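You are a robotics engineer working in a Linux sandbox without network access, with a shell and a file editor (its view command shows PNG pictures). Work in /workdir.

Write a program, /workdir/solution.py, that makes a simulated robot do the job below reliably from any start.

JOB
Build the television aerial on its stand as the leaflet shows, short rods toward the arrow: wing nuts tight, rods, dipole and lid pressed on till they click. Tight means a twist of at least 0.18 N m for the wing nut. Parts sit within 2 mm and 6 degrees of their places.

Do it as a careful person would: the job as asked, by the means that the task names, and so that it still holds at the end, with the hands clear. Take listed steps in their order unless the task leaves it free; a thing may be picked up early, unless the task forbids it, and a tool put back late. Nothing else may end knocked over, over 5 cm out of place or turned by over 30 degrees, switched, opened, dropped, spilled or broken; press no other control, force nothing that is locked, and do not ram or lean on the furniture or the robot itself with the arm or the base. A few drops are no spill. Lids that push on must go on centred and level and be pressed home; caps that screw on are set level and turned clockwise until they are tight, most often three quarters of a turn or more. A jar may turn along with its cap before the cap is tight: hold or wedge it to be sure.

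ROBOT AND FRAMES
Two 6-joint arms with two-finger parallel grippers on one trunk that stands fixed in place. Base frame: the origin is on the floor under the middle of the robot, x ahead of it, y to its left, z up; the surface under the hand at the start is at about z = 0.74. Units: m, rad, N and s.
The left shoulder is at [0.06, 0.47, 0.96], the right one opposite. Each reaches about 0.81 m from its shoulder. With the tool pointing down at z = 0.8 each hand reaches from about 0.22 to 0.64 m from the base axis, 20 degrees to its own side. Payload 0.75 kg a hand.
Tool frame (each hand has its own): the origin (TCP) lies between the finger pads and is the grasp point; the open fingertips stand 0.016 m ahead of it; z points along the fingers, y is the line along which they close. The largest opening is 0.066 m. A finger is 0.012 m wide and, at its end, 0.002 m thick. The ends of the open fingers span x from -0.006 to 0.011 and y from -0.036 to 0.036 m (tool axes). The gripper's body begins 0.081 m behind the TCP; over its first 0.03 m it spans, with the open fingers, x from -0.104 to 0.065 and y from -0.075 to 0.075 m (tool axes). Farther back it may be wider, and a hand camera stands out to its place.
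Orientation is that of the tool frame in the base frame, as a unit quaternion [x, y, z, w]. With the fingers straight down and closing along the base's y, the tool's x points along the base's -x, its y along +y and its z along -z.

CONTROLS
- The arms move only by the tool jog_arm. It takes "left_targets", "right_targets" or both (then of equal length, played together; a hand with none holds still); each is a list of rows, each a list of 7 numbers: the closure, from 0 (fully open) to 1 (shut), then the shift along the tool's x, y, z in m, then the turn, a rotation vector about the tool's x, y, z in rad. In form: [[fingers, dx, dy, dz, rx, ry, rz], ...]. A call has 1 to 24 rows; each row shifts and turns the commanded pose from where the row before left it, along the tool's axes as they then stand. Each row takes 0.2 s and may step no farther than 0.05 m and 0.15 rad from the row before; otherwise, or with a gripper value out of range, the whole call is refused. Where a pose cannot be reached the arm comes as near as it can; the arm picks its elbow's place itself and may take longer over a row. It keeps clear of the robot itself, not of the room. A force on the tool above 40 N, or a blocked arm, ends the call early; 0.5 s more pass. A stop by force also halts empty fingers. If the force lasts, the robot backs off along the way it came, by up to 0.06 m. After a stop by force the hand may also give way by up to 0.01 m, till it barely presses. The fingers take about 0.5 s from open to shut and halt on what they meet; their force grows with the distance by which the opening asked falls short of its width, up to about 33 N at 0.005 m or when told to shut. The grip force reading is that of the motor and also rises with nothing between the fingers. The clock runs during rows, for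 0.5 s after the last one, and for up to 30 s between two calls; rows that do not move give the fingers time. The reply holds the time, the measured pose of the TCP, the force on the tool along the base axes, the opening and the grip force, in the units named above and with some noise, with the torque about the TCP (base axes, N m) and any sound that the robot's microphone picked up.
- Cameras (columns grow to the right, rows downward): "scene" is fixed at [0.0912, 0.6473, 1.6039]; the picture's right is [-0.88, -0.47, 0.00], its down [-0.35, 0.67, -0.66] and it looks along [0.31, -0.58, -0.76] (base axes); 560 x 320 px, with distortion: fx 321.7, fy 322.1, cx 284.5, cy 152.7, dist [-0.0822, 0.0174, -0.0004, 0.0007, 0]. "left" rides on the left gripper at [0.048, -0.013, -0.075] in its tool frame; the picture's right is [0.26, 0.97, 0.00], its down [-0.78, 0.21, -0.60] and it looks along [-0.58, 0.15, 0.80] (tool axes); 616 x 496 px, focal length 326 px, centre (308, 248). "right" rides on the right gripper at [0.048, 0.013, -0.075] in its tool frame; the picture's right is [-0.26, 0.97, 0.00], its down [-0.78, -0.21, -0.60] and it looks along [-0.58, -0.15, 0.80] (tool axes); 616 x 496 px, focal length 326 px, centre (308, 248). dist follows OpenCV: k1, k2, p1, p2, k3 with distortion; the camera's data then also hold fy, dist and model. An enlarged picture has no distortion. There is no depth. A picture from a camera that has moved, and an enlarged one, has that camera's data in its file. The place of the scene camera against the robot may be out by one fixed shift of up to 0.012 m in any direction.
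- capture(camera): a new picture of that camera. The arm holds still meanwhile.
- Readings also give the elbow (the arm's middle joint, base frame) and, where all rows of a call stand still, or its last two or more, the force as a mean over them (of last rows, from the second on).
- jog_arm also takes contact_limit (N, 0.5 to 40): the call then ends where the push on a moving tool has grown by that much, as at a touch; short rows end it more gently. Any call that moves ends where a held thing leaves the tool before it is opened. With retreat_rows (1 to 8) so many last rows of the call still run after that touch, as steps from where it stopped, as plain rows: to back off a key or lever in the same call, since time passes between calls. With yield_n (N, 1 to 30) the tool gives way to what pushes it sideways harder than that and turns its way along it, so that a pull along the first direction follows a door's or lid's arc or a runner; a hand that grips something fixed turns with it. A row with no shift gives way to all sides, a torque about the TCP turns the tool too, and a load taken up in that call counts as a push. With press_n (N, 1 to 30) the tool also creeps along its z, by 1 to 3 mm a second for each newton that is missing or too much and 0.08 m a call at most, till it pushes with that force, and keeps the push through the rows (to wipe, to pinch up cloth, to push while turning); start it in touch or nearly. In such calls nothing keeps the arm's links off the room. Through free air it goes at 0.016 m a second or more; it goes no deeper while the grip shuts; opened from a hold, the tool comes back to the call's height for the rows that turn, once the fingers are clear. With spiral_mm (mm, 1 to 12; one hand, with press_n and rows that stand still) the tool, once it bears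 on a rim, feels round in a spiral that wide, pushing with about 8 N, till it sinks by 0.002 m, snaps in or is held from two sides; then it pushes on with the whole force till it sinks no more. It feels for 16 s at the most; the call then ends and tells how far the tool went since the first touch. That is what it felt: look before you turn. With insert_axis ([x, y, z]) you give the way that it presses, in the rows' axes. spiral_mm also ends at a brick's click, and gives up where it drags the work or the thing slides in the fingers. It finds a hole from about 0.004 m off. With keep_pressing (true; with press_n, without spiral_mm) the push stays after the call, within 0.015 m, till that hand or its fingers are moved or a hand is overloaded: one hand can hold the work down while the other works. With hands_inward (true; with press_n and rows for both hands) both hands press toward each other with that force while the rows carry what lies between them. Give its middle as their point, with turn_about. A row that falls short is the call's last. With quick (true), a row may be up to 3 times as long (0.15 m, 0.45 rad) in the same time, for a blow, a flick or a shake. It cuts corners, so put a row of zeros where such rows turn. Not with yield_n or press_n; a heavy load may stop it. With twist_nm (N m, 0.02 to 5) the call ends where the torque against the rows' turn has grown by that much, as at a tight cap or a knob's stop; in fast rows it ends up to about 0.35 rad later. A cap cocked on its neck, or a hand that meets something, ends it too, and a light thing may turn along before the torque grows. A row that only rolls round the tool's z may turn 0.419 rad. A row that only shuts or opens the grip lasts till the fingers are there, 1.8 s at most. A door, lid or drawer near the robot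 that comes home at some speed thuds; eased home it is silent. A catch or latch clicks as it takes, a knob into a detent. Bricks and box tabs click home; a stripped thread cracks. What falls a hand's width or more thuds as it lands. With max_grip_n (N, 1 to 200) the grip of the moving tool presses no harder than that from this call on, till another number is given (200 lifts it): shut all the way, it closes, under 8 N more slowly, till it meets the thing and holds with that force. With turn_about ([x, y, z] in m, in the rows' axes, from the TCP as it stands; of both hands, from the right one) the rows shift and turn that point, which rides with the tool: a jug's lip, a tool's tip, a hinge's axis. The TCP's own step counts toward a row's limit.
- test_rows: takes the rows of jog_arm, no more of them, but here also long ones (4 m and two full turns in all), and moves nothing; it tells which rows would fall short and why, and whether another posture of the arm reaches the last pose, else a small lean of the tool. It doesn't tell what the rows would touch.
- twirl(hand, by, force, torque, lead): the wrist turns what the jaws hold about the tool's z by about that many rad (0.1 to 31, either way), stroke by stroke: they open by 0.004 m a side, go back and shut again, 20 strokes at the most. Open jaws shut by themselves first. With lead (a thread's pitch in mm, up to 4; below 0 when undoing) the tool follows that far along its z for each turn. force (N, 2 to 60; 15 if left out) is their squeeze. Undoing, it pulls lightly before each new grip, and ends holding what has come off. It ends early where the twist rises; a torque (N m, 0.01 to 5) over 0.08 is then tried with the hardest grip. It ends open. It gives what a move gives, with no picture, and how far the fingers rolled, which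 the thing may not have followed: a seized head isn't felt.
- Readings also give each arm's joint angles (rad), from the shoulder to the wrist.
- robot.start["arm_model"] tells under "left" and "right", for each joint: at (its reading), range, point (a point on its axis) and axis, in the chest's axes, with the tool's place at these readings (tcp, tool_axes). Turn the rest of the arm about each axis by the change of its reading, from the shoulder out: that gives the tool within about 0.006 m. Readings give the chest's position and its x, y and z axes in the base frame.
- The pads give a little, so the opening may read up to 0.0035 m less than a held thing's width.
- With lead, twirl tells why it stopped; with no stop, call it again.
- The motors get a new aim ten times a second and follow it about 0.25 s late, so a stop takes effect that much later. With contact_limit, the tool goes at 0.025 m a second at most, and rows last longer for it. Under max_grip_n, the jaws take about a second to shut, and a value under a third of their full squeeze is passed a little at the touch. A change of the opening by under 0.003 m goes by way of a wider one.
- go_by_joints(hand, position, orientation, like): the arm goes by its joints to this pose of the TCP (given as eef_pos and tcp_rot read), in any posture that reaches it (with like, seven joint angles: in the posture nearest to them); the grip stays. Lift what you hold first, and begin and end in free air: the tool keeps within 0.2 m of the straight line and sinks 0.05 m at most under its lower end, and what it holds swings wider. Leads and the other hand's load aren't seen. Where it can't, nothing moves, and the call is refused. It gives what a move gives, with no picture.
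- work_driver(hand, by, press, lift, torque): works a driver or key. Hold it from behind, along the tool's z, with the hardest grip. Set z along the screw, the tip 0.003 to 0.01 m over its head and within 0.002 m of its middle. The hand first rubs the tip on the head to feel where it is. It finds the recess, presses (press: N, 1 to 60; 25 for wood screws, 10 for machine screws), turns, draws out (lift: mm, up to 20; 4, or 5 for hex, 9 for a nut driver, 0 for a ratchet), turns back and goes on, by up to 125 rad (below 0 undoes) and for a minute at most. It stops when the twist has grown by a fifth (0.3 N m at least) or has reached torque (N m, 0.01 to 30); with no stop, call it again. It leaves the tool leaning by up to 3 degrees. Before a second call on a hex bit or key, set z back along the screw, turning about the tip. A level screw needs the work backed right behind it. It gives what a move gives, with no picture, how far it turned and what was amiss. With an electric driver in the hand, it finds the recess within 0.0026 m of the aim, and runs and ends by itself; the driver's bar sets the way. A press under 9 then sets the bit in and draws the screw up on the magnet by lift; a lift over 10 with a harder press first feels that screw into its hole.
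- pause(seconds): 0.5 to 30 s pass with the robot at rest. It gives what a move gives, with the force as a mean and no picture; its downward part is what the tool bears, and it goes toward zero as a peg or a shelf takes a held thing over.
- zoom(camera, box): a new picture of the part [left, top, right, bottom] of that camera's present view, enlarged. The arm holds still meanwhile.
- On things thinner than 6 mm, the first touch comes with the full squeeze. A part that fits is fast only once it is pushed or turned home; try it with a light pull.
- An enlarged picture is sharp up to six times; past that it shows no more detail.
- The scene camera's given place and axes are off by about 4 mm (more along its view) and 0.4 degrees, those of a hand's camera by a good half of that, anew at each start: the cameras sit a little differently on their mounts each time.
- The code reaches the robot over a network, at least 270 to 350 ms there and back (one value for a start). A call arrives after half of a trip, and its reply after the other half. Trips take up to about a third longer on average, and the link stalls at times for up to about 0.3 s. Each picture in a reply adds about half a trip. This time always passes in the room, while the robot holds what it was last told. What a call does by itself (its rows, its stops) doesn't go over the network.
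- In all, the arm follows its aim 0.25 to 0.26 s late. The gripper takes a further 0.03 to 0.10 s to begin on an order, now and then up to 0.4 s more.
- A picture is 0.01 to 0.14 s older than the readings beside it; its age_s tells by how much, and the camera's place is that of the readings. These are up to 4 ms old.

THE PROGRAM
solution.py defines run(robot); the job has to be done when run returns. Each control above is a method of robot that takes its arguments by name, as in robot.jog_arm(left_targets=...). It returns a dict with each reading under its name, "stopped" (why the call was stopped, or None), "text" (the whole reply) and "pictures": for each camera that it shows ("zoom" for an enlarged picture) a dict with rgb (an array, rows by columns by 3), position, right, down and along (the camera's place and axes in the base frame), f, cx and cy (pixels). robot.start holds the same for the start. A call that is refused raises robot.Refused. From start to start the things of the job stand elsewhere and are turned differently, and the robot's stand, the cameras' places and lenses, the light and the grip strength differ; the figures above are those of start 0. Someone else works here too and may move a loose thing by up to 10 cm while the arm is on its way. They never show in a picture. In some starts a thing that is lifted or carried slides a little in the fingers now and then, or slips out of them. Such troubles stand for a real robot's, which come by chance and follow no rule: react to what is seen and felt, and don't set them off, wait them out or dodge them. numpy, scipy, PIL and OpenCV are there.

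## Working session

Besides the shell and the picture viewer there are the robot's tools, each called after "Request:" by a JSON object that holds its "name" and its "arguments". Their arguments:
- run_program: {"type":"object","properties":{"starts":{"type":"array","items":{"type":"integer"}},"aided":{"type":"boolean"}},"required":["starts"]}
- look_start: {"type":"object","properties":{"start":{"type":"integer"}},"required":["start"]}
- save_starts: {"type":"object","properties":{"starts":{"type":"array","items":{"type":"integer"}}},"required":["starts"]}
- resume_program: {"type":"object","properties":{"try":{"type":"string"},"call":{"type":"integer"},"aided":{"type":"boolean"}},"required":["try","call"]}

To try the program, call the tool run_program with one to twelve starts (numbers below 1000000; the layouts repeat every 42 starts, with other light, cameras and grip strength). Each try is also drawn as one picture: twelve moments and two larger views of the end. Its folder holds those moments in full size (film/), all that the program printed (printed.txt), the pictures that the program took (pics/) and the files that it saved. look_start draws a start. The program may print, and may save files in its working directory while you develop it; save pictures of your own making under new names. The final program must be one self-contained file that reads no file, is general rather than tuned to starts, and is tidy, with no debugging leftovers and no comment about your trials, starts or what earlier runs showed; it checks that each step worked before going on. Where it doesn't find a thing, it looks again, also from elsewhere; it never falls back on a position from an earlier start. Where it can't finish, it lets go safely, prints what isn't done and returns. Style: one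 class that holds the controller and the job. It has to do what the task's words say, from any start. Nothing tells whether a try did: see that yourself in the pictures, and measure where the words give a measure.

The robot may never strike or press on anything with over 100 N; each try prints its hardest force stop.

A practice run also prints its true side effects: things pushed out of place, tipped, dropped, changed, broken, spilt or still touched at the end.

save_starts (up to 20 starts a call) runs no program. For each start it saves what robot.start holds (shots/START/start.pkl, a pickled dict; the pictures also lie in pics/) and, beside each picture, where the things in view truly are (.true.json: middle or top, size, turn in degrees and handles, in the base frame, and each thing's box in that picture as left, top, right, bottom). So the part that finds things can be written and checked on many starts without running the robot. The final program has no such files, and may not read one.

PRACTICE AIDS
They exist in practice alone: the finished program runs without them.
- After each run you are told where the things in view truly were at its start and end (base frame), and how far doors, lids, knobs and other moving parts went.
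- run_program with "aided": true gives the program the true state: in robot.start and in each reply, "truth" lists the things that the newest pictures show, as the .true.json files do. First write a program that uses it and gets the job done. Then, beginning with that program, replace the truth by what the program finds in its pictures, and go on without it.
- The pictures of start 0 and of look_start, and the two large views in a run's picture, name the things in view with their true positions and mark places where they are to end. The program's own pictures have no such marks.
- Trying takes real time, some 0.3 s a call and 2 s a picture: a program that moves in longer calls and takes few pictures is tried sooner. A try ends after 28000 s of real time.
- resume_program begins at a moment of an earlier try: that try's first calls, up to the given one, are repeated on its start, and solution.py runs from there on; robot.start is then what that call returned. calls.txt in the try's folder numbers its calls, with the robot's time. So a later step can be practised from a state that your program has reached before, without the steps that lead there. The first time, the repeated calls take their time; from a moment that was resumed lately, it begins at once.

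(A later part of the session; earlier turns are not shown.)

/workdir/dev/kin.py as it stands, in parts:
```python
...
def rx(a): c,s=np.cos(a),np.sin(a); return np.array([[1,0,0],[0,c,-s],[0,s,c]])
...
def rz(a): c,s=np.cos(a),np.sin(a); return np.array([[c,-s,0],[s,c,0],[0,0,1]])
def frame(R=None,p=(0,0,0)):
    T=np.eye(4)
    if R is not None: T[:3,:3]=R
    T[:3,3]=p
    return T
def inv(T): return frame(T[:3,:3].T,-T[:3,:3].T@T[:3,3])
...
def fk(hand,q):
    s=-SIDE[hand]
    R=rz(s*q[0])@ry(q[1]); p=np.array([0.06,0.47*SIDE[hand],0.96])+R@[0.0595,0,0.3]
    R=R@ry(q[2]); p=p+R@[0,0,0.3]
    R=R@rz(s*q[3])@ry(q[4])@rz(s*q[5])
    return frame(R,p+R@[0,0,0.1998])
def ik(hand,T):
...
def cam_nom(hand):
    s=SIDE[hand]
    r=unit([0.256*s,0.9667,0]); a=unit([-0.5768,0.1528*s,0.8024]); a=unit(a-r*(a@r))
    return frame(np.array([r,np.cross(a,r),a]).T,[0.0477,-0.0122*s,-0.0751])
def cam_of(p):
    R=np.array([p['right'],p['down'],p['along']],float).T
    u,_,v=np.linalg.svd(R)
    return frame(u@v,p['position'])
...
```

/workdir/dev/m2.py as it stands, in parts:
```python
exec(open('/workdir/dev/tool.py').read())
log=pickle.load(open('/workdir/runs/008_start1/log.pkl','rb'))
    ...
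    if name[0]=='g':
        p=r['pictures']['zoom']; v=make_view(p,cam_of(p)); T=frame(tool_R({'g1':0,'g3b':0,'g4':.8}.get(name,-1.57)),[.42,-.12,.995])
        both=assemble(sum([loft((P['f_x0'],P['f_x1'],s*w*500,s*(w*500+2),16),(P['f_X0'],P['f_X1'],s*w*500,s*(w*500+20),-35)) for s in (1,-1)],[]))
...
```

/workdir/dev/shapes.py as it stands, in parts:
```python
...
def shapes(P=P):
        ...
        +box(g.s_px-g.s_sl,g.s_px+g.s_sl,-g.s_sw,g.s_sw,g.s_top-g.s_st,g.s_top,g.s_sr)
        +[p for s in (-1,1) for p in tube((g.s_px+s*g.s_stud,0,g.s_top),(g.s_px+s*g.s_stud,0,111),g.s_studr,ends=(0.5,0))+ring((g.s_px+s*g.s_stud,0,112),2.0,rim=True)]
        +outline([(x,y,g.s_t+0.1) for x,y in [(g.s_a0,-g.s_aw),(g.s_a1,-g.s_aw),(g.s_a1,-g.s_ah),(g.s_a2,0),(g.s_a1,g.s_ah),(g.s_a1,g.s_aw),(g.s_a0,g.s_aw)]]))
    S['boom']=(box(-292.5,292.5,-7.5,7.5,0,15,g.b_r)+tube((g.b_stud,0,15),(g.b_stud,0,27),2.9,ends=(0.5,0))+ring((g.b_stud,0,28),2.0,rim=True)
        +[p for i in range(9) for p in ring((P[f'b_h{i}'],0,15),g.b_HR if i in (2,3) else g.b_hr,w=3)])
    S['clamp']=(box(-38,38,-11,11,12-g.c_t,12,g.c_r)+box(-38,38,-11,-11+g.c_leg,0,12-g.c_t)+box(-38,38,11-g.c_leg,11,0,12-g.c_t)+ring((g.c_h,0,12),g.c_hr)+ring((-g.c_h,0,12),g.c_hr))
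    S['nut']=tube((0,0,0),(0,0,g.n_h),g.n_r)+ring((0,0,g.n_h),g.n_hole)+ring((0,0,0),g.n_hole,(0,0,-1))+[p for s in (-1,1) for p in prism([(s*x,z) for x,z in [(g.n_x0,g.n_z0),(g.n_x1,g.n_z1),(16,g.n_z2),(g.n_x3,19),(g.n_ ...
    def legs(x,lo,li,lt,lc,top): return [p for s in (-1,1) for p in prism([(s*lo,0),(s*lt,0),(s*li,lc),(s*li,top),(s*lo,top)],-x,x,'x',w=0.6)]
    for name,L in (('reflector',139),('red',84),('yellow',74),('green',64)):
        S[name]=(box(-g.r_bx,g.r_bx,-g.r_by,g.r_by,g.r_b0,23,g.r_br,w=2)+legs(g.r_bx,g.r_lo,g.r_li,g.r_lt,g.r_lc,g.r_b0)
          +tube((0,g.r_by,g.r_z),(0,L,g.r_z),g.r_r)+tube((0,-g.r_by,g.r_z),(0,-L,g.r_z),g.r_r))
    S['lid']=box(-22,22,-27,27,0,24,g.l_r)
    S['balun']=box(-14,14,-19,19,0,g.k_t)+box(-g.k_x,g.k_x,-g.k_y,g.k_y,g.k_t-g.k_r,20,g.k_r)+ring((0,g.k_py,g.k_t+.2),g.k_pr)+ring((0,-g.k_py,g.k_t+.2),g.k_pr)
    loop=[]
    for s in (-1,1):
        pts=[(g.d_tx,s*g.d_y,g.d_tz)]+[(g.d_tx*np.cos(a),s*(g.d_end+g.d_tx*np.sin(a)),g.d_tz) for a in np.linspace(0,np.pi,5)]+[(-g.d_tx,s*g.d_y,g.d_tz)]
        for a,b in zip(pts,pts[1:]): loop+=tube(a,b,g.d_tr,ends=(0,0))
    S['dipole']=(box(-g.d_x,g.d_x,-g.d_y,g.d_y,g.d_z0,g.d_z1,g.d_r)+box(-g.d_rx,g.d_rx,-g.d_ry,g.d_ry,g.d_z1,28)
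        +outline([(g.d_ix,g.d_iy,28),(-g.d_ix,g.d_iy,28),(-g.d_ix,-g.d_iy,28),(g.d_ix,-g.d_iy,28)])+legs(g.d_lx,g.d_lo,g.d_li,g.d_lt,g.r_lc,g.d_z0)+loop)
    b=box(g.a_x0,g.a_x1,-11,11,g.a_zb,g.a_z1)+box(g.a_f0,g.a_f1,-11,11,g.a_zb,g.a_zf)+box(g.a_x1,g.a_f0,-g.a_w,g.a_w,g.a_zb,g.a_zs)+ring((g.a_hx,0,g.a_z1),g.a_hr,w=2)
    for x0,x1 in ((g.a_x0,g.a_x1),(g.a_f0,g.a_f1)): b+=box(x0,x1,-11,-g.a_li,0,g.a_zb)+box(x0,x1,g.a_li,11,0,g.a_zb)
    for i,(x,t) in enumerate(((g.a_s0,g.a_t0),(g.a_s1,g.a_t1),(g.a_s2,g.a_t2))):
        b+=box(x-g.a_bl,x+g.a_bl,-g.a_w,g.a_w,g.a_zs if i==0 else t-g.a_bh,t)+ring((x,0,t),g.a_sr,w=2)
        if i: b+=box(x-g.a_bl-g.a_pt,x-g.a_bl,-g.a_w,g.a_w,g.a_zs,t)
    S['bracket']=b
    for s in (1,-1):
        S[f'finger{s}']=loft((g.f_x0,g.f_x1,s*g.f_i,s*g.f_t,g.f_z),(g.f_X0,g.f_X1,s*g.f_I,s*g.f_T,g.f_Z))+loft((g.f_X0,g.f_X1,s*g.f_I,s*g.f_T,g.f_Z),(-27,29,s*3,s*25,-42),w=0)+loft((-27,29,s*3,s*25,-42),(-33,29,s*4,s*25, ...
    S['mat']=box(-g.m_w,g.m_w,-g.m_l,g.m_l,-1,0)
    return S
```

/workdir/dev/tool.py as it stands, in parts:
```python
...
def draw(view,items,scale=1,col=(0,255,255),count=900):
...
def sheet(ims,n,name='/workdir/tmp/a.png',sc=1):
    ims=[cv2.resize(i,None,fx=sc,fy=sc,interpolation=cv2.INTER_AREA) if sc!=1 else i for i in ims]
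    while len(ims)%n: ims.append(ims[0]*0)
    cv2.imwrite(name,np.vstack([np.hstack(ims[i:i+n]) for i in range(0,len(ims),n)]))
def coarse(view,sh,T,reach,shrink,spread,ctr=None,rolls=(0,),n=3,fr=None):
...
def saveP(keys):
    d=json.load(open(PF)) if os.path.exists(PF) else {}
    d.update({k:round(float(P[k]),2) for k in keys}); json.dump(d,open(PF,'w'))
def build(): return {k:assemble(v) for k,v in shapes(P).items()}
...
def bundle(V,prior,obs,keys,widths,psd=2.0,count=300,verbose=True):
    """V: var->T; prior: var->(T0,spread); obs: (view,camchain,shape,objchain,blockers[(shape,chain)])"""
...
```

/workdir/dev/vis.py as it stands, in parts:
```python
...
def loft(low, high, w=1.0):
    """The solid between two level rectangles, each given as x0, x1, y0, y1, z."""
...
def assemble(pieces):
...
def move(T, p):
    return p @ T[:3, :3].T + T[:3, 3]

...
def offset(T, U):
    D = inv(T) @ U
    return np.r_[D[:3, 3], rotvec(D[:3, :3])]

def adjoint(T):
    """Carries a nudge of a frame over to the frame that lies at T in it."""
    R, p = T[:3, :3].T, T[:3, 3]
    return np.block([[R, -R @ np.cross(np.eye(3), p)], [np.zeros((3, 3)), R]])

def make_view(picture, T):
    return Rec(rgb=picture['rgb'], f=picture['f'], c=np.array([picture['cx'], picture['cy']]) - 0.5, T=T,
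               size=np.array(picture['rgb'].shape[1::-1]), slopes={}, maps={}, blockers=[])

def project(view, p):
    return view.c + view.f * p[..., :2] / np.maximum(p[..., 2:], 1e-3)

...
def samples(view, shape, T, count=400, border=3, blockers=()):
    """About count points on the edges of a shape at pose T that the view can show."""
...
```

View /workdir/tmp/a.png

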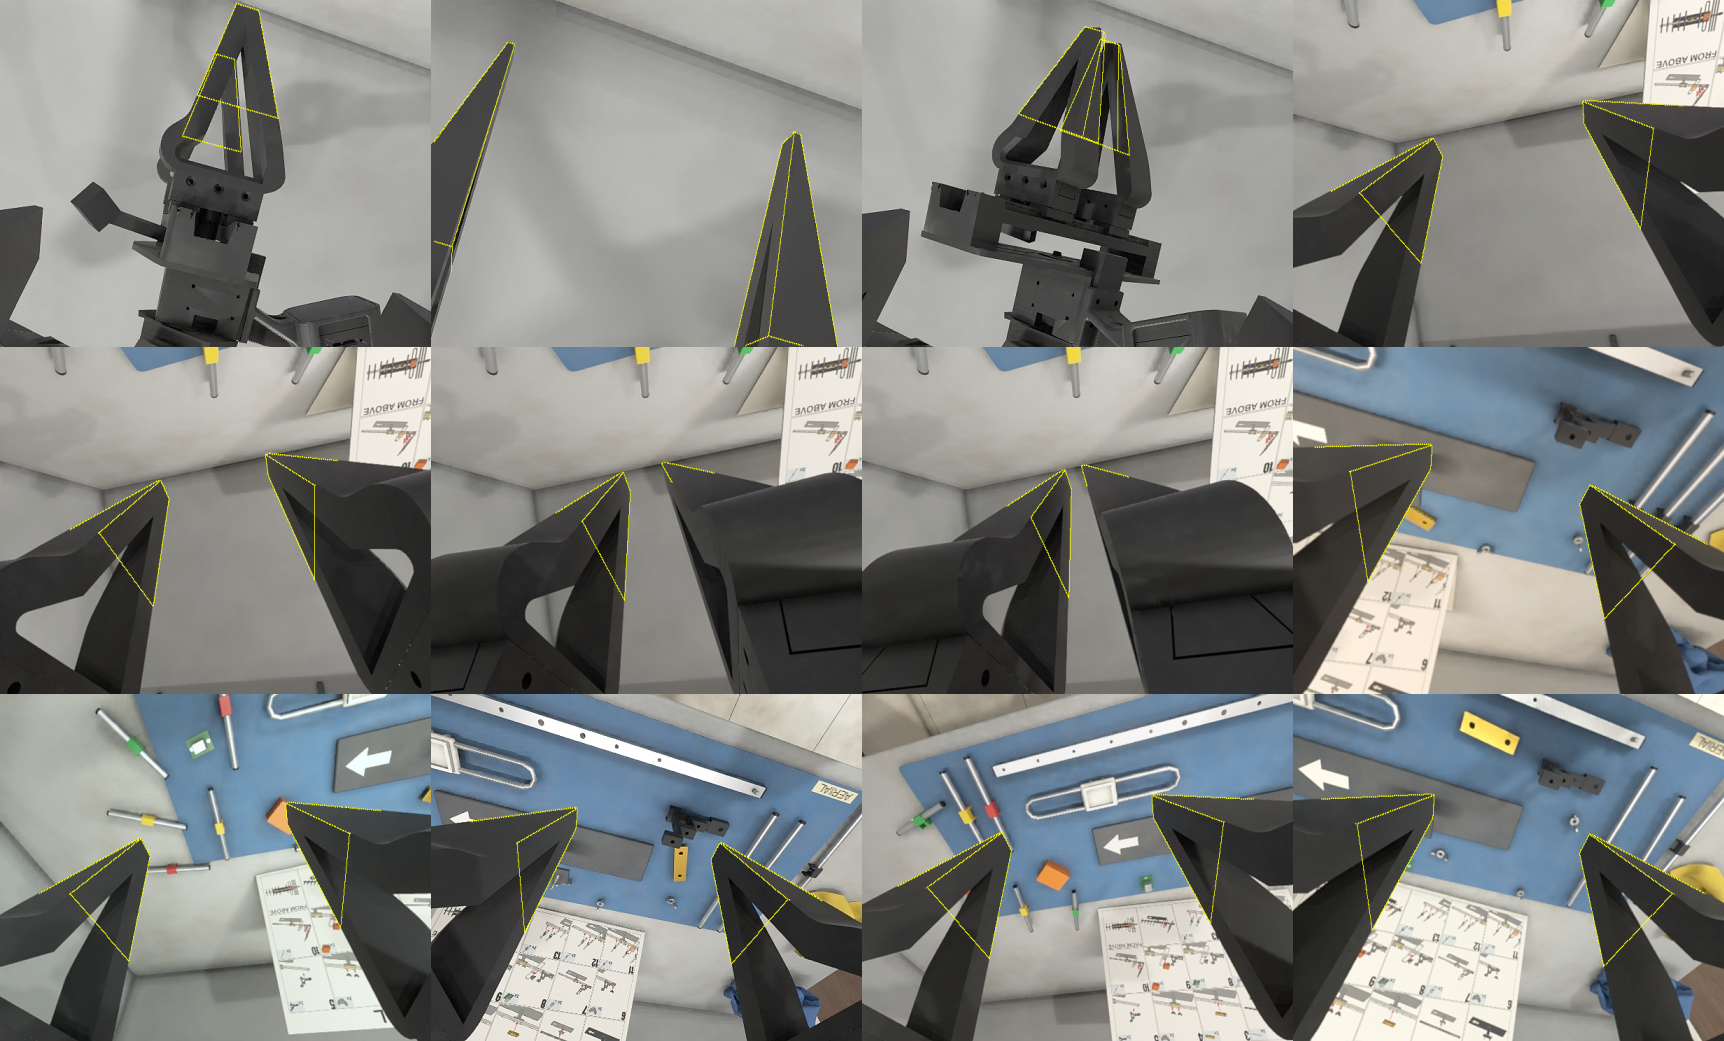

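```bash
cd /workdir/dev; cat > m3.py <<'E'
exec(open('/workdir/dev/tool.py').read())
S=build()
def at(x,y,yaw,z=0.747): return frame(rz(np.radians(yaw)),[x,y,z])
W={'stand':at(.51,.015,-90),'clamp':at(.49,.24,-161),'nut':at(.584,.257,63),'nut2':at(.592,.043,-69),'nut3':at(.633,.119,167),'bracket':at(.405,.23,-90),
 'reflector':at(.495,.388,-90),'reflector2':at(.495,.341,-90),'boom':at(.335,.013,-90),'dipole':at(.405,-.13,0),'lid':at(.55,-.252,134),'balun':at(.623,-.064,-87),'red':at(.39,-.311,-90),
 'red2':at(.547,-.448,-128,.74),'yellow':at(.39,-.358,-90),'yellow2':at(.631,-.347,-96)}
kind=lambda n:n.rstrip('23')
scene=assemble([Rec(edges=[np.r_[move(T,e[:3]),move(T,e[3:6]),T[:3,:3]@e[6:9],T[:3,:3]@e[9:12],e[12:]] for e in S[kind(n)].edges if n!='boom' or e[13]<2],planes=None) for n,T in W.items() if n!='bracket']+box(0,1,0,1,0,1))
groups={}
for run in ('007','008'):
    for name,hand,r in pickle.load(open(f'/workdir/runs/{run}_start1/log.pkl','rb')):
        if name[0] in 'gf': continue
        p=list(r['pictures'].values())[0]
        groups.setdefault(name.replace('_f',''),[hand]).append(p)
V=dict(W); prior={n:(T.copy(),[.0005,.0005,.0002,1e-3,1e-3,.006]) for n,T in W.items()}; G={}
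for name,(hand,*ps) in groups.items():
    C=cam_of(ps[0]); vs=[make_view(p,C) for p in ps]
    for v in vs: v.blockers=[(S[f'finger{s}'],C@inv(cam_nom(hand))@frame(None,[0,s*.033,0])) for s in (1,-1)]
    c=C.copy(); c[:3,3]+=C[:3,2]*.1
    sc=Rec(**vars(scene)); sc.edges=np.array([np.r_[move(inv(c),e[:3]),move(inv(c),e[3:6]),c[:3,:3].T@e[6:9],c[:3,:3].T@e[9:12],e[12:]] for e in scene.edges])
    b=coarse(vs[0],sc,c,40,3,[.008]*3+[.04]*3,rolls=(-.05,-.025,0,.025,.05),n=2,fr=12)
    V['c'+name]=c@inv(b.T)@C; prior['c'+name]=(C,[.01]*3+[.05]*3); G[name]=(hand,ps)
    print(name,round(b.score,2),end='; ')
pickle.dump((V,prior,G,list(W)),open('/workdir/tmp/m3.pkl','wb'))
E
python3 m3.py
cat > m4.py <<'E'
exec(open('/workdir/dev/tool.py').read())
V,prior,G,W=pickle.load(open('/workdir/tmp/m3.pkl','rb')); kind=lambda n:n.rstrip('23')
def getobs(skip=(),only=None):
    S=build(); obs=[]
    for name,(hand,ps) in G.items():
        if only and name not in only: continue
        for p in ps:
            v=make_view(p,V['c'+name]); v.name=name
            bl=[(f'finger{s}',['c'+name,inv(cam_nom(hand))@frame(None,[0,s*.032,0])]) for s in (1,-1)]
            for n in W:
                if kind(n) in skip: continue
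                if len(samples(v,S[kind(n)],V[n],40).p)>5: obs.append((v,['c'+name],kind(n),[n],bl+[(o,[o]) for o in ('stand','bracket') if o!=n]))
    return obs
def save(): pickle.dump((V,prior,G,W),open('/workdir/tmp/m3.pkl','wb'))
def rect(name,i,T,x0,x1,y0,y1,z,res):
    p=G[name][1][i]; v=make_view(p,V['c'+name])
    X,Y=np.meshgrid(np.arange(x0,x1,res),np.arange(y0,y1,res)); q=move(inv(v.T)@T,np.dstack([X,Y,X*0+z])*1e-3); uv=project(v,q).astype(np.float32)
    return cv2.remap(v.rgb[...,::-1].copy(),uv[...,0],uv[...,1],cv2.INTER_LINEAR)
E
cat > m5.py <<'E'
exec(open('/workdir/dev/m4.py').read())
obs=getobs(skip=('bracket',)); print(len(obs))
keys=[k for k in P if k[:2] in ('s_','c_','r_','d_','k_','l_','n_')]+['b_stud']
sc,sd=bundle(V,prior,obs,keys,[3,2.5,2,1.5,1,.6],psd=2,count=150); save(); saveP(keys)
ims=[]
for n in ('boomr0','boomr1','boomr2','booml0','booml1'):
    im=rect(n,0,V['boom'],-300,300,-12,12,15,.333); im2=rect(n,1,V['boom'],-300,300,-12,12,15,.333); im=np.where(im2>0,im2,im); ims.append(im)
im=np.vstack(ims)
for x in range(-300,301,50): cv2.putText(im,str(x),(int((x+300)/.333),12),0,.4,(0,255,255)); im[:20,min(int((x+300)/.333),im.shape[1]-1)]=(0,255,255)
b=np.hstack([rect(n,1,V['bracket']@frame(rx(np.pi/2)),-60,60,-5,100,-y,.2) for n,y in (('brk2',-7.5),('brk4',-7.5),('brk5',-7.5))]); b=((b/255.)**.5*255).astype(np.uint8)
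for k in range(3):
  for x in range(-60,60,10): b[:,k*600+int((x+60)/.2)]//=2; cv2.putText(b,str(x),(k*600+int((x+60)/.2),12),0,.35,(0,255,255))
for z in range(0,100,10): b[int((z+5)/.2)]//=2; cv2.putText(b,str(z),(0,int((z+5)/.2)),0,.4,(0,255,255))
cv2.imwrite('/workdir/tmp/a.png',np.vstack([im[:,:1800],b]))
E
rm ../tmp/a.png; time python3 m5.py
```

```text
stand1 0.31; stand2 0.3; stand3 0.33; clamp1 0.35; clamp2 0.38; nut1 0.47; nut2 0.44; brk1 0.38; brk2 0.17; brk3 0.4; refl1 0.79; refl2 0.52; refl3 0.22; refl4 0.17; boom1 0.34; dip1 0.33; dip2 0.37; dip3 0.31; lid1 0.46; bal1 0.48; dir1 0.46; dir2 0.33; boomr0 0.35; boomr1 0.27; boomr2 0.24; dipe 0.34; dip4 0.37; arrow 0.33; lid2 0.33; bal2 0.33; ov1 0.33; booml0 0.34; booml1 0.38; brk4 0.37; brk5 0.36; brk6 0.43; ov2 0.39; 416
width 3 score 0.474
width 2.5 score 0.487
width 2 score 0.487
width 1.5 score 0.481
width 1 score 0.47
width 0.6 score 0.47
s_t=8.62 s_r=2.33 s_post=12.36 s_px=-10.19 s_top=85.84 s_sl=40.04 s_sw=13.27 s_st=5.95 s_sr=1.84(±0.3) s_stud=26.12 s_studr=1.37 s_a0=89.57 s_a1=124.43 s_a2=154.98 s_aw=9.20 s_ah=22.36 c_t=0.05 c_leg=3.13 c_h=24.99 c_hr=3.53 c_r=-0.10 n_r=7.23 n_h=9.00 n_t=1.48 n_hole=3.28 n_x0=5.30 n_z0=-0.97 n_x1=12.40 n_z1=4.73(±0.2) n_z2=12.20 n_x3=14.57 n_x4=9.28 n_z5=9.54 r_r=4.84 r_z=15.93 r_bx=7.01 r_by=11.12 r_b0=9.13 r_br=1.37 r_lo=11.14 r_li=7.91 r_lt=9.80(±0.3) r_lc=1.49 r_cap=3.00(±2.0) r_peg=2.00(±2.0) r_pz=3.00(±2.0) l_r=0.92 k_t=1.24 k_x=8.02 k_y=10.71 k_r=3.81(±0.2) k_py=14.11 k_pr=3.05 d_x=22.21 d_y=26.93 d_z0=14.87 d_z1=21.95 d_r=2.43(±0.3) d_rx=18.47 d_ry=23.50 d_ix=14.48 d_iy=19.51 d_fl=22.00(±2.0) d_tx=15.96 d_tz=18.93 d_tr=1.53 d_lx=20.06 d_lo=11.24 d_li=7.87 d_lt=9.35(±0.4) d_end=107.65 b_stud=-278.83
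real	0m51.661s
user	0m49.865s
sys	0m2.006s
```

View /workdir/tmp/a.png

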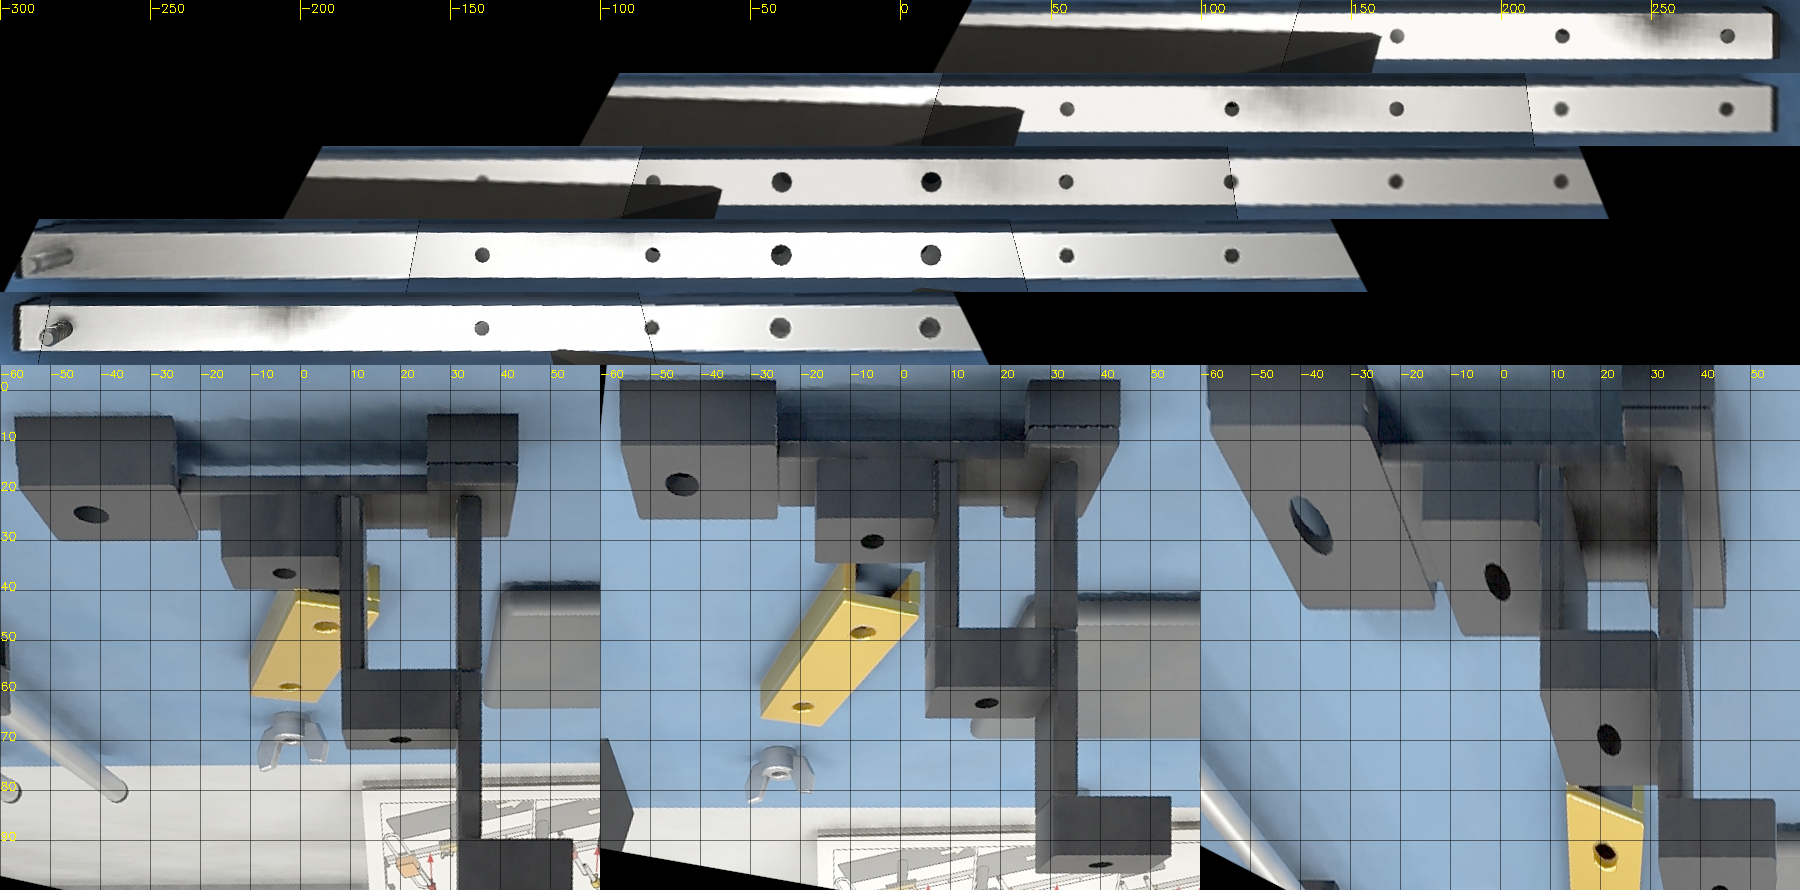

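```bash
cd /workdir/dev; python3 - <<'E'
import json
d=json.load(open('P.json'))
d.update(s_t=8,s_r=2,s_post=12.5,s_px=-15,s_top=85,s_sl=40,s_sw=13,s_st=6,s_sr=1,s_stud=25,s_studr=2.8,c_t=3,c_r=.3,k_r=1.5,k_x=7,k_y=9,k_t=1.6,d_tr=3,d_tx=17,d_tz=18.5,d_r=2,l_r=1.5,n_z0=0.5,
 b_stud=-279.5,a_x0=-55.5,a_x1=-25,a_z1=13,a_zb=10,a_hx=-42.5,a_zs=13,a_f0=25,a_f1=43,a_zf=13,a_s0=-4,a_s1=19.5,a_s2=43,a_t0=26,a_t1=59.5,a_t2=93,a_bl=11.7,a_bh=12,a_pt=4.2)
for i,x in enumerate((-139.5,-82.5,-39.5,10.5,55.5,110.5,165.5,220.5,275.5)): d[f'b_h{i}']=x
json.dump(d,open('P.json','w'))
s=open('shapes.py').read()
s=s.replace("if i: b+=box(x-g.a_bl-g.a_pt,x-g.a_bl,-g.a_w,g.a_w,g.a_zs,t)","if i: b+=box(x-g.a_bl,x-g.a_bl+g.a_pt,-g.a_pw,g.a_pw,g.a_zs,t-g.a_bh)").replace("a_pt=4,","a_pt=4,a_pw=7,")
open('shapes.py','w').write(s)
s=open('m3.py').read()
s=s.replace(" if n!='bracket']","]").replace("b=coarse(vs[0],sc,c,40,3,","b=coarse(vs[0],sc,c,54,3,").replace("n=2,fr=12)","n=3,fr=12)")
open('m3.py','w').write(s)
E
python3 m3.py
cat > m5.py <<'E'
exec(open('/workdir/dev/m4.py').read())
obs=getobs(); print(len(obs))
bundle(V,prior,obs,['s_px','s_top','s_a0','s_a1','s_a2','d_end'],[4,3,2],psd=4,count=150)
keys=[k for k in P if k[:2] in ('s_','c_','r_','d_','k_','l_','n_','a_','b_') and k not in ('r_cap','r_peg','r_pz','d_fl','c_t','b_cap')]
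sc,sd=bundle(V,prior,obs,keys,[1.5,1,1,.6,.6],psd=1,count=250); save(); saveP(keys)
S=build(); ims=[]
for n in 'stand1 stand2 stand3 nut2 brk2 brk5 brk6 dip4 dipe arrow bal2 lid2'.split():
    v=make_view(G[n][1][1],V['c'+n]); ims.append(draw(v,[(S[kind(o)],V[o]) for o in W]))
sheet(ims,4,sc=.75)
print({n:np.mean([sc[i] for i in sc if obs[i][0].name==n]).round(2).item() for n in G})
E
rm ../tmp/a.png; time python3 m5.py
```

```text
stand1 0.3; stand2 0.45; stand3 0.37; clamp1 0.4; clamp2 0.37; nut1 0.48; nut2 0.43; brk1 0.36; brk2 0.39; brk3 0.35; refl1 0.67; refl2 0.53; refl3 0.33; refl4 0.14; boom1 0.35; dip1 0.4; dip2 0.36; dip3 0.33; lid1 0.42; bal1 0.46; dir1 0.44; dir2 0.37; boomr0 0.43; boomr1 0.32; boomr2 0.31; dipe 0.41; dip4 0.4; arrow 0.5; lid2 0.42; bal2 0.4; ov1 0.4; booml0 0.33; booml1 0.38; brk4 0.38; brk5 0.39; brk6 0.43; ov2 0.41; 442
width 4 score 0.52
width 3 score 0.507
width 2 score 0.487
s_px=-10.10 s_top=85.47 s_a0=89.38(±0.2) s_a1=124.40 s_a2=154.92(±0.2) d_end=106.34
width 1.5 score 0.492
width 1 score 0.481
width 1 score 0.482
width 0.6 score 0.479
width 0.6 score 0.48
s_t=8.53 s_r=2.08 s_post=12.36 s_px=-10.14 s_top=85.82 s_sl=40.10 s_sw=13.28 s_st=5.97 s_sr=1.84(±0.3) s_stud=24.97 s_studr=2.74 s_a0=89.59 s_a1=124.61 s_a2=155.04 s_aw=9.21 s_ah=22.43 b_stud=-277.71 b_r=-0.05 b_hr=2.37 b_HR=3.35 b_h0=-137.85 b_h1=-81.10(±0.2) b_h2=-38.10 b_h3=11.94 b_h4=57.10 b_h5=112.18 b_h6=167.12 b_h7=222.26 b_h8=277.38 c_leg=3.14 c_h=25.02 c_hr=3.53 c_r=-0.16 n_r=7.26 n_h=9.02 n_t=1.52 n_hole=3.30 n_x0=5.31 n_z0=-1.07 n_x1=12.25 n_z1=4.48(±0.2) n_z2=12.23 n_x3=14.52 n_x4=9.35 n_z5=9.49 r_r=4.85 r_z=15.94 r_bx=7.01 r_by=11.10 r_b0=9.16 r_br=1.33 r_lo=11.13 r_li=7.89 r_lt=9.77(±0.2) r_lc=1.51 l_r=0.96 k_t=1.29 k_x=7.98 k_y=10.64 k_r=3.49(±0.2) k_py=14.18 k_pr=3.01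 d_x=22.28 d_y=27.03 d_z0=14.78 d_z1=21.93 d_r=2.69(±0.3) d_rx=18.51 d_ry=23.54 d_ix=14.50 d_iy=19.52 d_tx=16.45 d_tz=17.25 d_tr=2.85 d_lx=19.92 d_lo=11.26 d_li=7.83 d_lt=9.36(±0.4) d_end=107.32 a_x0=-55.49(±0.3) a_x1=-24.64(±0.3) a_z1=13.11 a_zb=9.54 a_hx=-44.51(±0.3) a_hr=3.51 a_w=7.41 a_zs=12.96 a_f0=25.41(±0.3) a_f1=43.28(±0.3) a_zf=12.78 a_li=8.13 a_s0=-4.56(±0.3) a_s1=19.40(±0.3) a_s2=43.26(±0.3) a_t0=25.09 a_t1=59.02 a_t2=92.95 a_bl=11.91 a_bh=11.97 a_pt=4.90 a_pw=7.02 a_sr=2.44
{'stand1': 0.47, 'stand2': 0.57, 'stand3': 0.47, 'clamp1': 0.4, 'clamp2': 0.47, 'nut1': 0.48, 'nut2': 0.48, 'brk1': 0.52, 'brk2': 0.48, 'brk3': 0.45, 'refl1': 0.69, 'refl2': 0.57, 'refl3': 0.37, 'refl4': 0.21, 'boom1': 0.46, 'dip1': 0.58, 'dip2': 0.52, 'dip3': 0.39, 'lid1': 0.47, 'bal1': 0.53, 'dir1': 0.54, 'dir2': 0.39, 'boomr0': 0.5, 'boomr1': 0.47, 'boomr2': 0.47, 'dipe': 0.56, 'dip4': 0.48, 'arrow': 0.54, 'lid2': 0.49, 'bal2': 0.43, 'ov1': 0.44, 'booml0': 0.45, 'booml1': 0.5, 'brk4': 0.51, 'brk5': 0.56, 'brk6': 0.56, 'ov2': 0.44}
real	1m8.179s
user	1m5.889s
sys	0m2.299s
```

View /workdir/tmp/a.png

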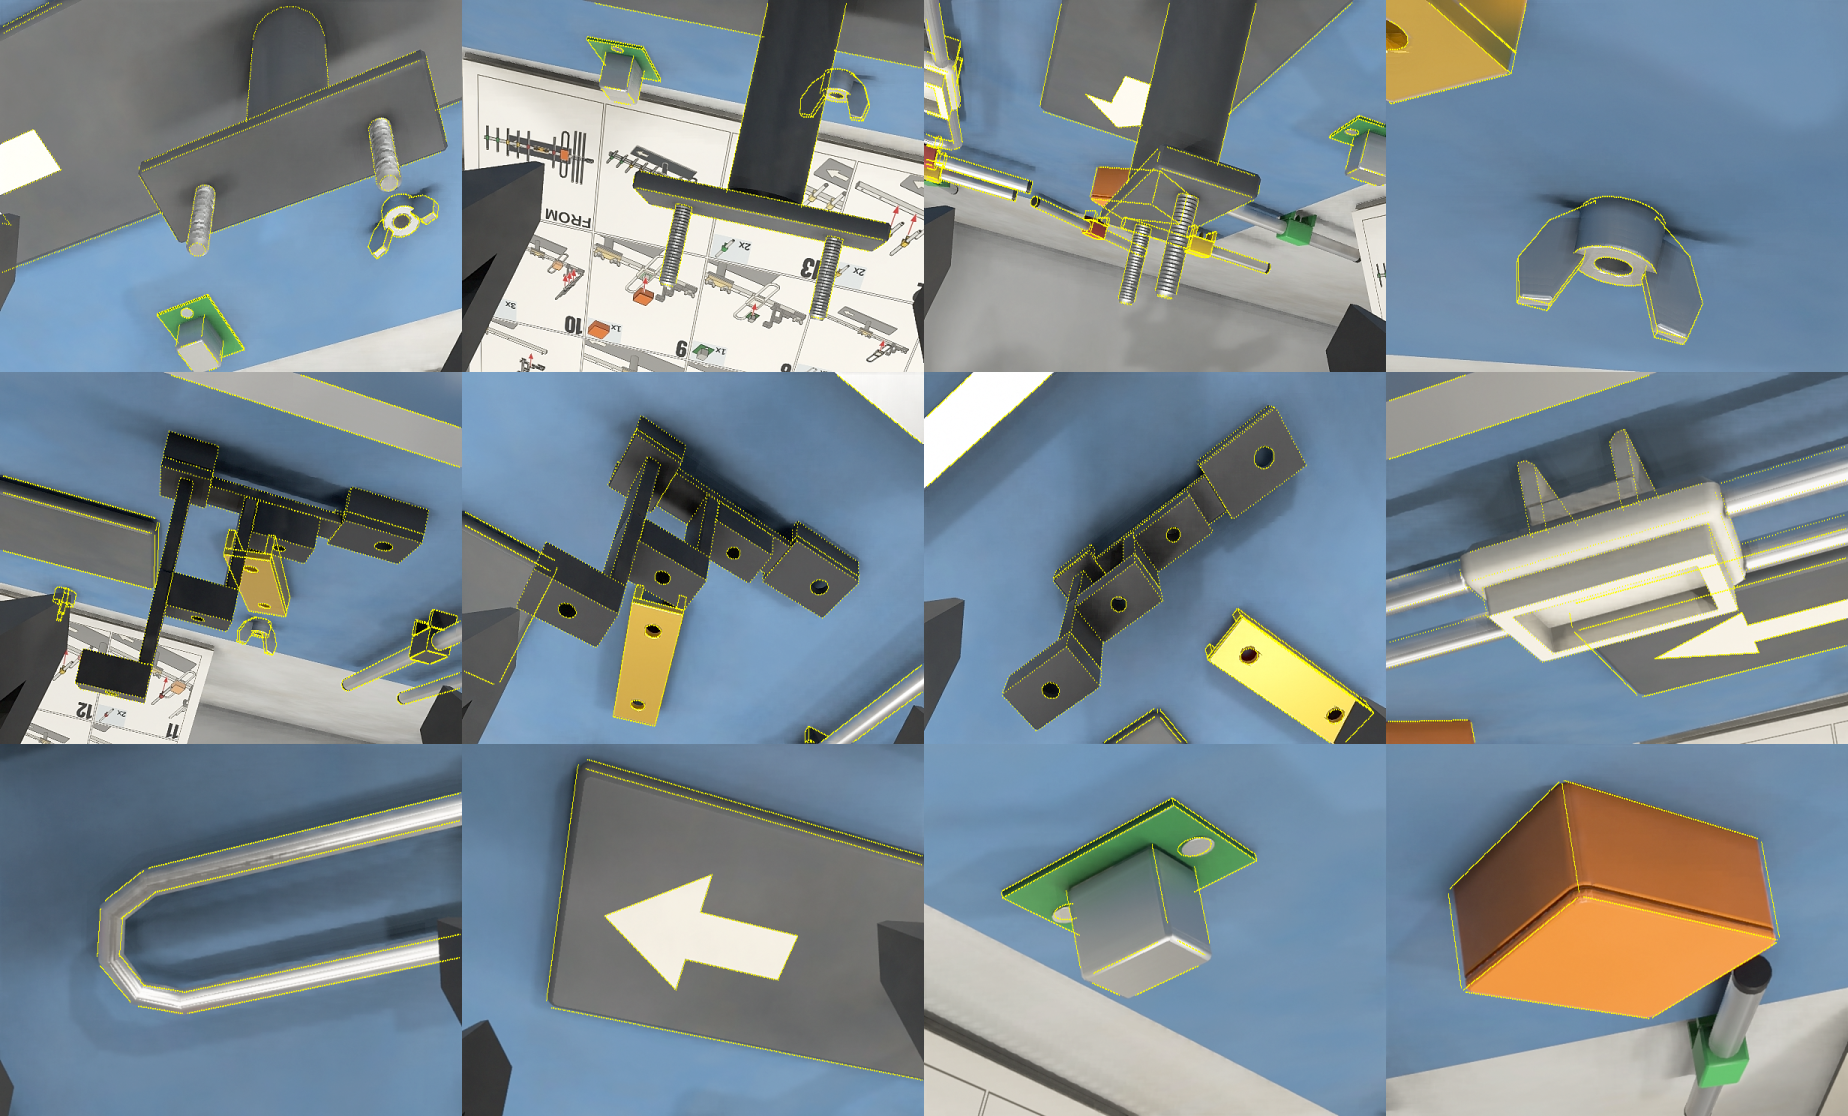

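```bash
cd /workdir/dev; cat > k1.py <<'E'
exec(open('/workdir/dev/m4.py').read())
from scipy.optimize import least_squares
S=build()
def mount(pic,hand):
    v=make_view(pic,np.eye(4))
    both=assemble(sum([loft((P['f_x0'],P['f_x1'],s*(33+P['f_i']),s*(33+P['f_t']),P['f_z']),(P['f_X0'],P['f_X1'],s*(33+P['f_I']),s*(33+P['f_T']),P['f_Z'])) for s in (1,-1)],[]))
    C=cam_nom(hand); A=adjoint(inv(C)); cov=A@np.diag(np.square([.0015,.0015,.003,.003,.003,.003]))@A.T
    r=fit([v],both,inv(C),cov,reach=20); r=fit([v],both,r.T,cov,reach=5,prior=inv(C)); return inv(r.T)
r0=pickle.load(open('/workdir/shots/1/start.pkl','rb'))
for hand in ('left','right'):
    M=mount(r0['pictures'][hand],hand); print(hand,offset(cam_nom(hand),M)*1e3)
    Q=[];Ts=[];N=[]
    for n,(h,ps) in G.items():
        if h!=hand or n in ('refl4','refl1'): continue
        q=ik(hand,cam_of(ps[0])@inv(cam_nom(hand))); T=V['c'+n]@inv(M); qt=ik(hand,T)
        Q.append(q);Ts.append(T);N.append(n)
        e=offset(fk(hand,q),T)
        print(f'{n:8s}',q.round(2),'dq',np.degrees(qt-q).round(1) if qt is not None else None,'dp',((T[:3,3]-fk(hand,q)[:3,3])*1e3).round(1),np.degrees(np.linalg.norm(e[3:])).round(1))
    def res(x): return np.concatenate([offset(fk(hand,q+x[:6]),T)*[1e3,1e3,1e3,200,200,200] for q,T in zip(Q,Ts)])
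    s=least_squares(res,np.zeros(6),loss='soft_l1'); print(np.degrees(s.x),s.fun.reshape(-1,6).std(0))
E
python3 k1.py
```

```text
left [ 0.826 -3.471  0.993  0.828  1.105  1.119]
stand1   [ 0.81  0.93  0.49 -0.02  1.56  0.11] dq [ 0.7 -3.7  6.1 -0.5 -4.   2.3] dp [-5.2 -2.4  6.1] 2.3
stand2   [ 1.14  0.61  1.68 -1.39  0.77  1.98] dq [ 1.3 -0.9  0.7  0.4 -0.8  2.1] dp [-12.7  -7.6   2.6] 2.6
stand3   [ 0.41  0.63  1.59  1.28  0.88 -1.94] dq [ 0.  -1.3  2.4  0.7 -1.5 -0. ] dp [-4.   4.7 -1.5] 1.7
clamp1   [0.5  0.6  1.45 0.   1.14 0.19] dq [ 0.7 -1.5  1.5 -0.2 -1.5  1.8] dp [-2.5 -4.   5.5] 1.9
clamp2   [ 0.02  0.41  1.83  0.72  1.02 -1.9 ] dq [-0.3 -1.4  1.9 -0.3 -1.8  0.7] dp [-2.9  5.4  0.2] 2.0
nut1     [ 0.39  0.92  0.88  0.    1.36 -0.11] dq [ 0.4 -2.8  4.5 -0.2 -3.6  1.7] dp [-3.4 -2.5  5.1] 2.3
nut2     [ 0.31  0.24  2.33  2.51  0.23 -2.66] dq [ 0.6 -1.3  1.5  0.8 -1.2  0.7] dp [-10.1   1.7  -0.9] 1.7
brk1     [0.63 0.29 1.72 0.   1.15 0.62] dq [ 0.9 -0.9  0.4 -0.6 -1.   2.4] dp [-1.4 -5.   4.5] 1.9
brk2     [ 1.28  0.17  2.45 -1.39  0.87  2.43] dq [ 2.2 -0.5 -0.1  1.6 -0.7  1.5] dp [-12.   -8.5  -0.3] 2.6
brk3     [ 0.17  0.04  2.29  0.82  0.76 -1.71] dq [-0.3 -1.5  1.4 -0.4 -1.3  1.1] dp [-2.6  5.1  1.2] 1.8
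refl2    [ 0.18  0.51  1.66 -0.    0.98  0.18] dq [ 0.7 -1.1  1.2 -0.7 -1.5  2.1] dp [-0.5 -3.2  3.4] 1.8
refl3    [-0.29  0.54  1.73  0.74  1.17 -2.2 ] dq [-0.5 -1.   1.6 -0.7 -1.8  0.9] dp [-3.6  5.8 -1.6] 2.2
boom1    [ 1.14 -0.03  2.59 -1.07  0.63  2.05] dq [ 2.4 -1.1  0.2  1.5 -0.3  1.7] dp [-10.7  -8.4   2.4] 2.4
booml0   [0.95 0.52 1.29 0.06 1.43 0.63] dq [ 0.8 -1.   0.4 -0.2 -1.1  2.2] dp [-3.3 -5.   5.9] 2.1
booml1   [0.78 0.26 1.74 0.05 1.27 0.46] dq [ 0.8 -1.   0.5 -0.4 -1.1  2.1] dp [-1.7 -4.1  4.3] 2.1
brk4     [ 0.97  0.    2.54 -1.53  0.47  2.09] dq [ 2.1 -1.1  0.6  1.6 -0.5  1.3] dp [-11.7  -7.    1.6] 2.2
brk5     [ 0.87  0.14  1.93 -0.34  0.98  1.34] dq [ 1.1 -0.7  0.  -0.2 -0.6  2.3] dp [-3.4 -7.6  5. ] 2.1
brk6     [ 0.64  0.34  1.58 -0.03  1.34 -0.26] dq [ 0.7 -1.4  1.2 -0.5 -1.5  2.1] dp [-2.3 -3.   4.1] 2.2
ov2      [0.29 0.43 1.12 0.04 1.76 0.29] dq [ 0.9 -0.2 -0.6 -1.  -0.3  2.3] dp [ 1.3 -4.3  3.7] 2.1
[ 0.67  -1.282  1.201 -0.416 -1.688  2.073] [2.921 2.402 1.478 0.772 0.702 0.494]
right [ 0.033  1.309 -0.437 -0.334  1.435 -1.869]
dip1     [ 0.78  0.57  1.44 -0.    1.15  0.48] dq [-0.1  0.1 -0.1  0.2  0.3 -1.5] dp [ 0.1 -0.7  0.2] 1.3
dip2     [ 1.3   0.42  2.07 -1.16  0.85  2.18] dq [-0.2 -0.3  0.1 -0.2 -0.1 -1.4] dp [ 1.2 -0.3  1.7] 1.2
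dip3     [ 0.42  0.23  2.26  1.25  0.55 -1.94] dq [ 0.1  0.1 -0.2 -0.   0.4 -1.4] dp [-0.4  1.4  0.6] 1.6
lid1     [ 0.44  0.49  1.65 -0.06  0.73  0.18] dq [-0.6  0.4 -0.7  1.3  0.9 -2.9] dp [ 1.1 -1.6 -0.5] 1.7
bal1     [ 0.63  0.9   0.9  -0.02  0.97  0.05] dq [-0.1  0.3 -0.6  0.4  0.6 -1.7] dp [ 0.3 -0.4 -0.4] 1.4
dir1     [0.44 0.35 1.99 0.   0.84 0.44] dq [-0.2  0.2 -0.1  0.2  0.2 -1.8] dp [ 0.3 -0.9 -0.6] 1.5
dir2     [-0.38  0.34  2.25  0.95  1.03 -2.49] dq [ 0.4  0.2 -0.1  0.1  0.  -1.3] dp [ 0.2  2.3 -0.5] 1.5
boomr0   [0.74 0.19 1.81 0.04 1.25 0.43] dq [-0.3  0.  -0.1  0.2  0.4 -1.8] dp [ 0.4 -1.4  0.4] 1.4
boomr1   [0.92 0.47 1.38 0.05 1.39 0.61] dq [-0.2 -0.  -0.1  0.1  0.3 -1.5] dp [ 0.3 -1.   0.5] 1.3
boomr2   [1.03 0.83 0.75 0.07 1.65 0.73] dq [-0.1  0.2 -0.7  0.1  0.7 -1.2] dp [ 0.3 -0.7  1.3] 1.2
dipe     [ 0.65  0.39  1.72 -0.    1.07  0.65] dq [-0.2 -0.1  0.1  0.2  0.1 -1.7] dp [-0.2 -1.4  0.2] 1.4
dip4     [ 1.44  0.48  1.98 -1.12  1.05  2.32] dq [-0.1 -0.3  0.2 -0.2 -0.  -1.3] dp [ 0.9 -0.3  2. ] 1.2
arrow    [ 0.71  0.6   1.33 -0.05  1.04  0.23] dq [-0.1  0.  -0.2  0.2  0.5 -1.5] dp [-0.2 -0.8  0.7] 1.3
lid2     [ 0.81  0.28  2.25 -1.53  0.55  2.16] dq [-0.4 -0.   0.1 -1.2 -0.2 -0.4] dp [ 1.9 -1.2  0.5] 1.2
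bal2     [ 0.28  0.59  1.6   1.03  0.72 -1.64] dq [ 0.1  0.1 -0.4 -0.5  0.5 -0.9] dp [-0.5  1.3  0.7] 1.5
ov1      [0.19 0.42 1.19 0.03 1.73 0.19] dq [-0.3  0.7 -0.8  0.2  0.7 -1.5] dp [ 1.2 -1.6 -1.5] 1.4
[-0.054  0.07  -0.179 -0.022  0.397 -1.367] [0.521 0.572 0.843 0.571 0.465 0.287]
```

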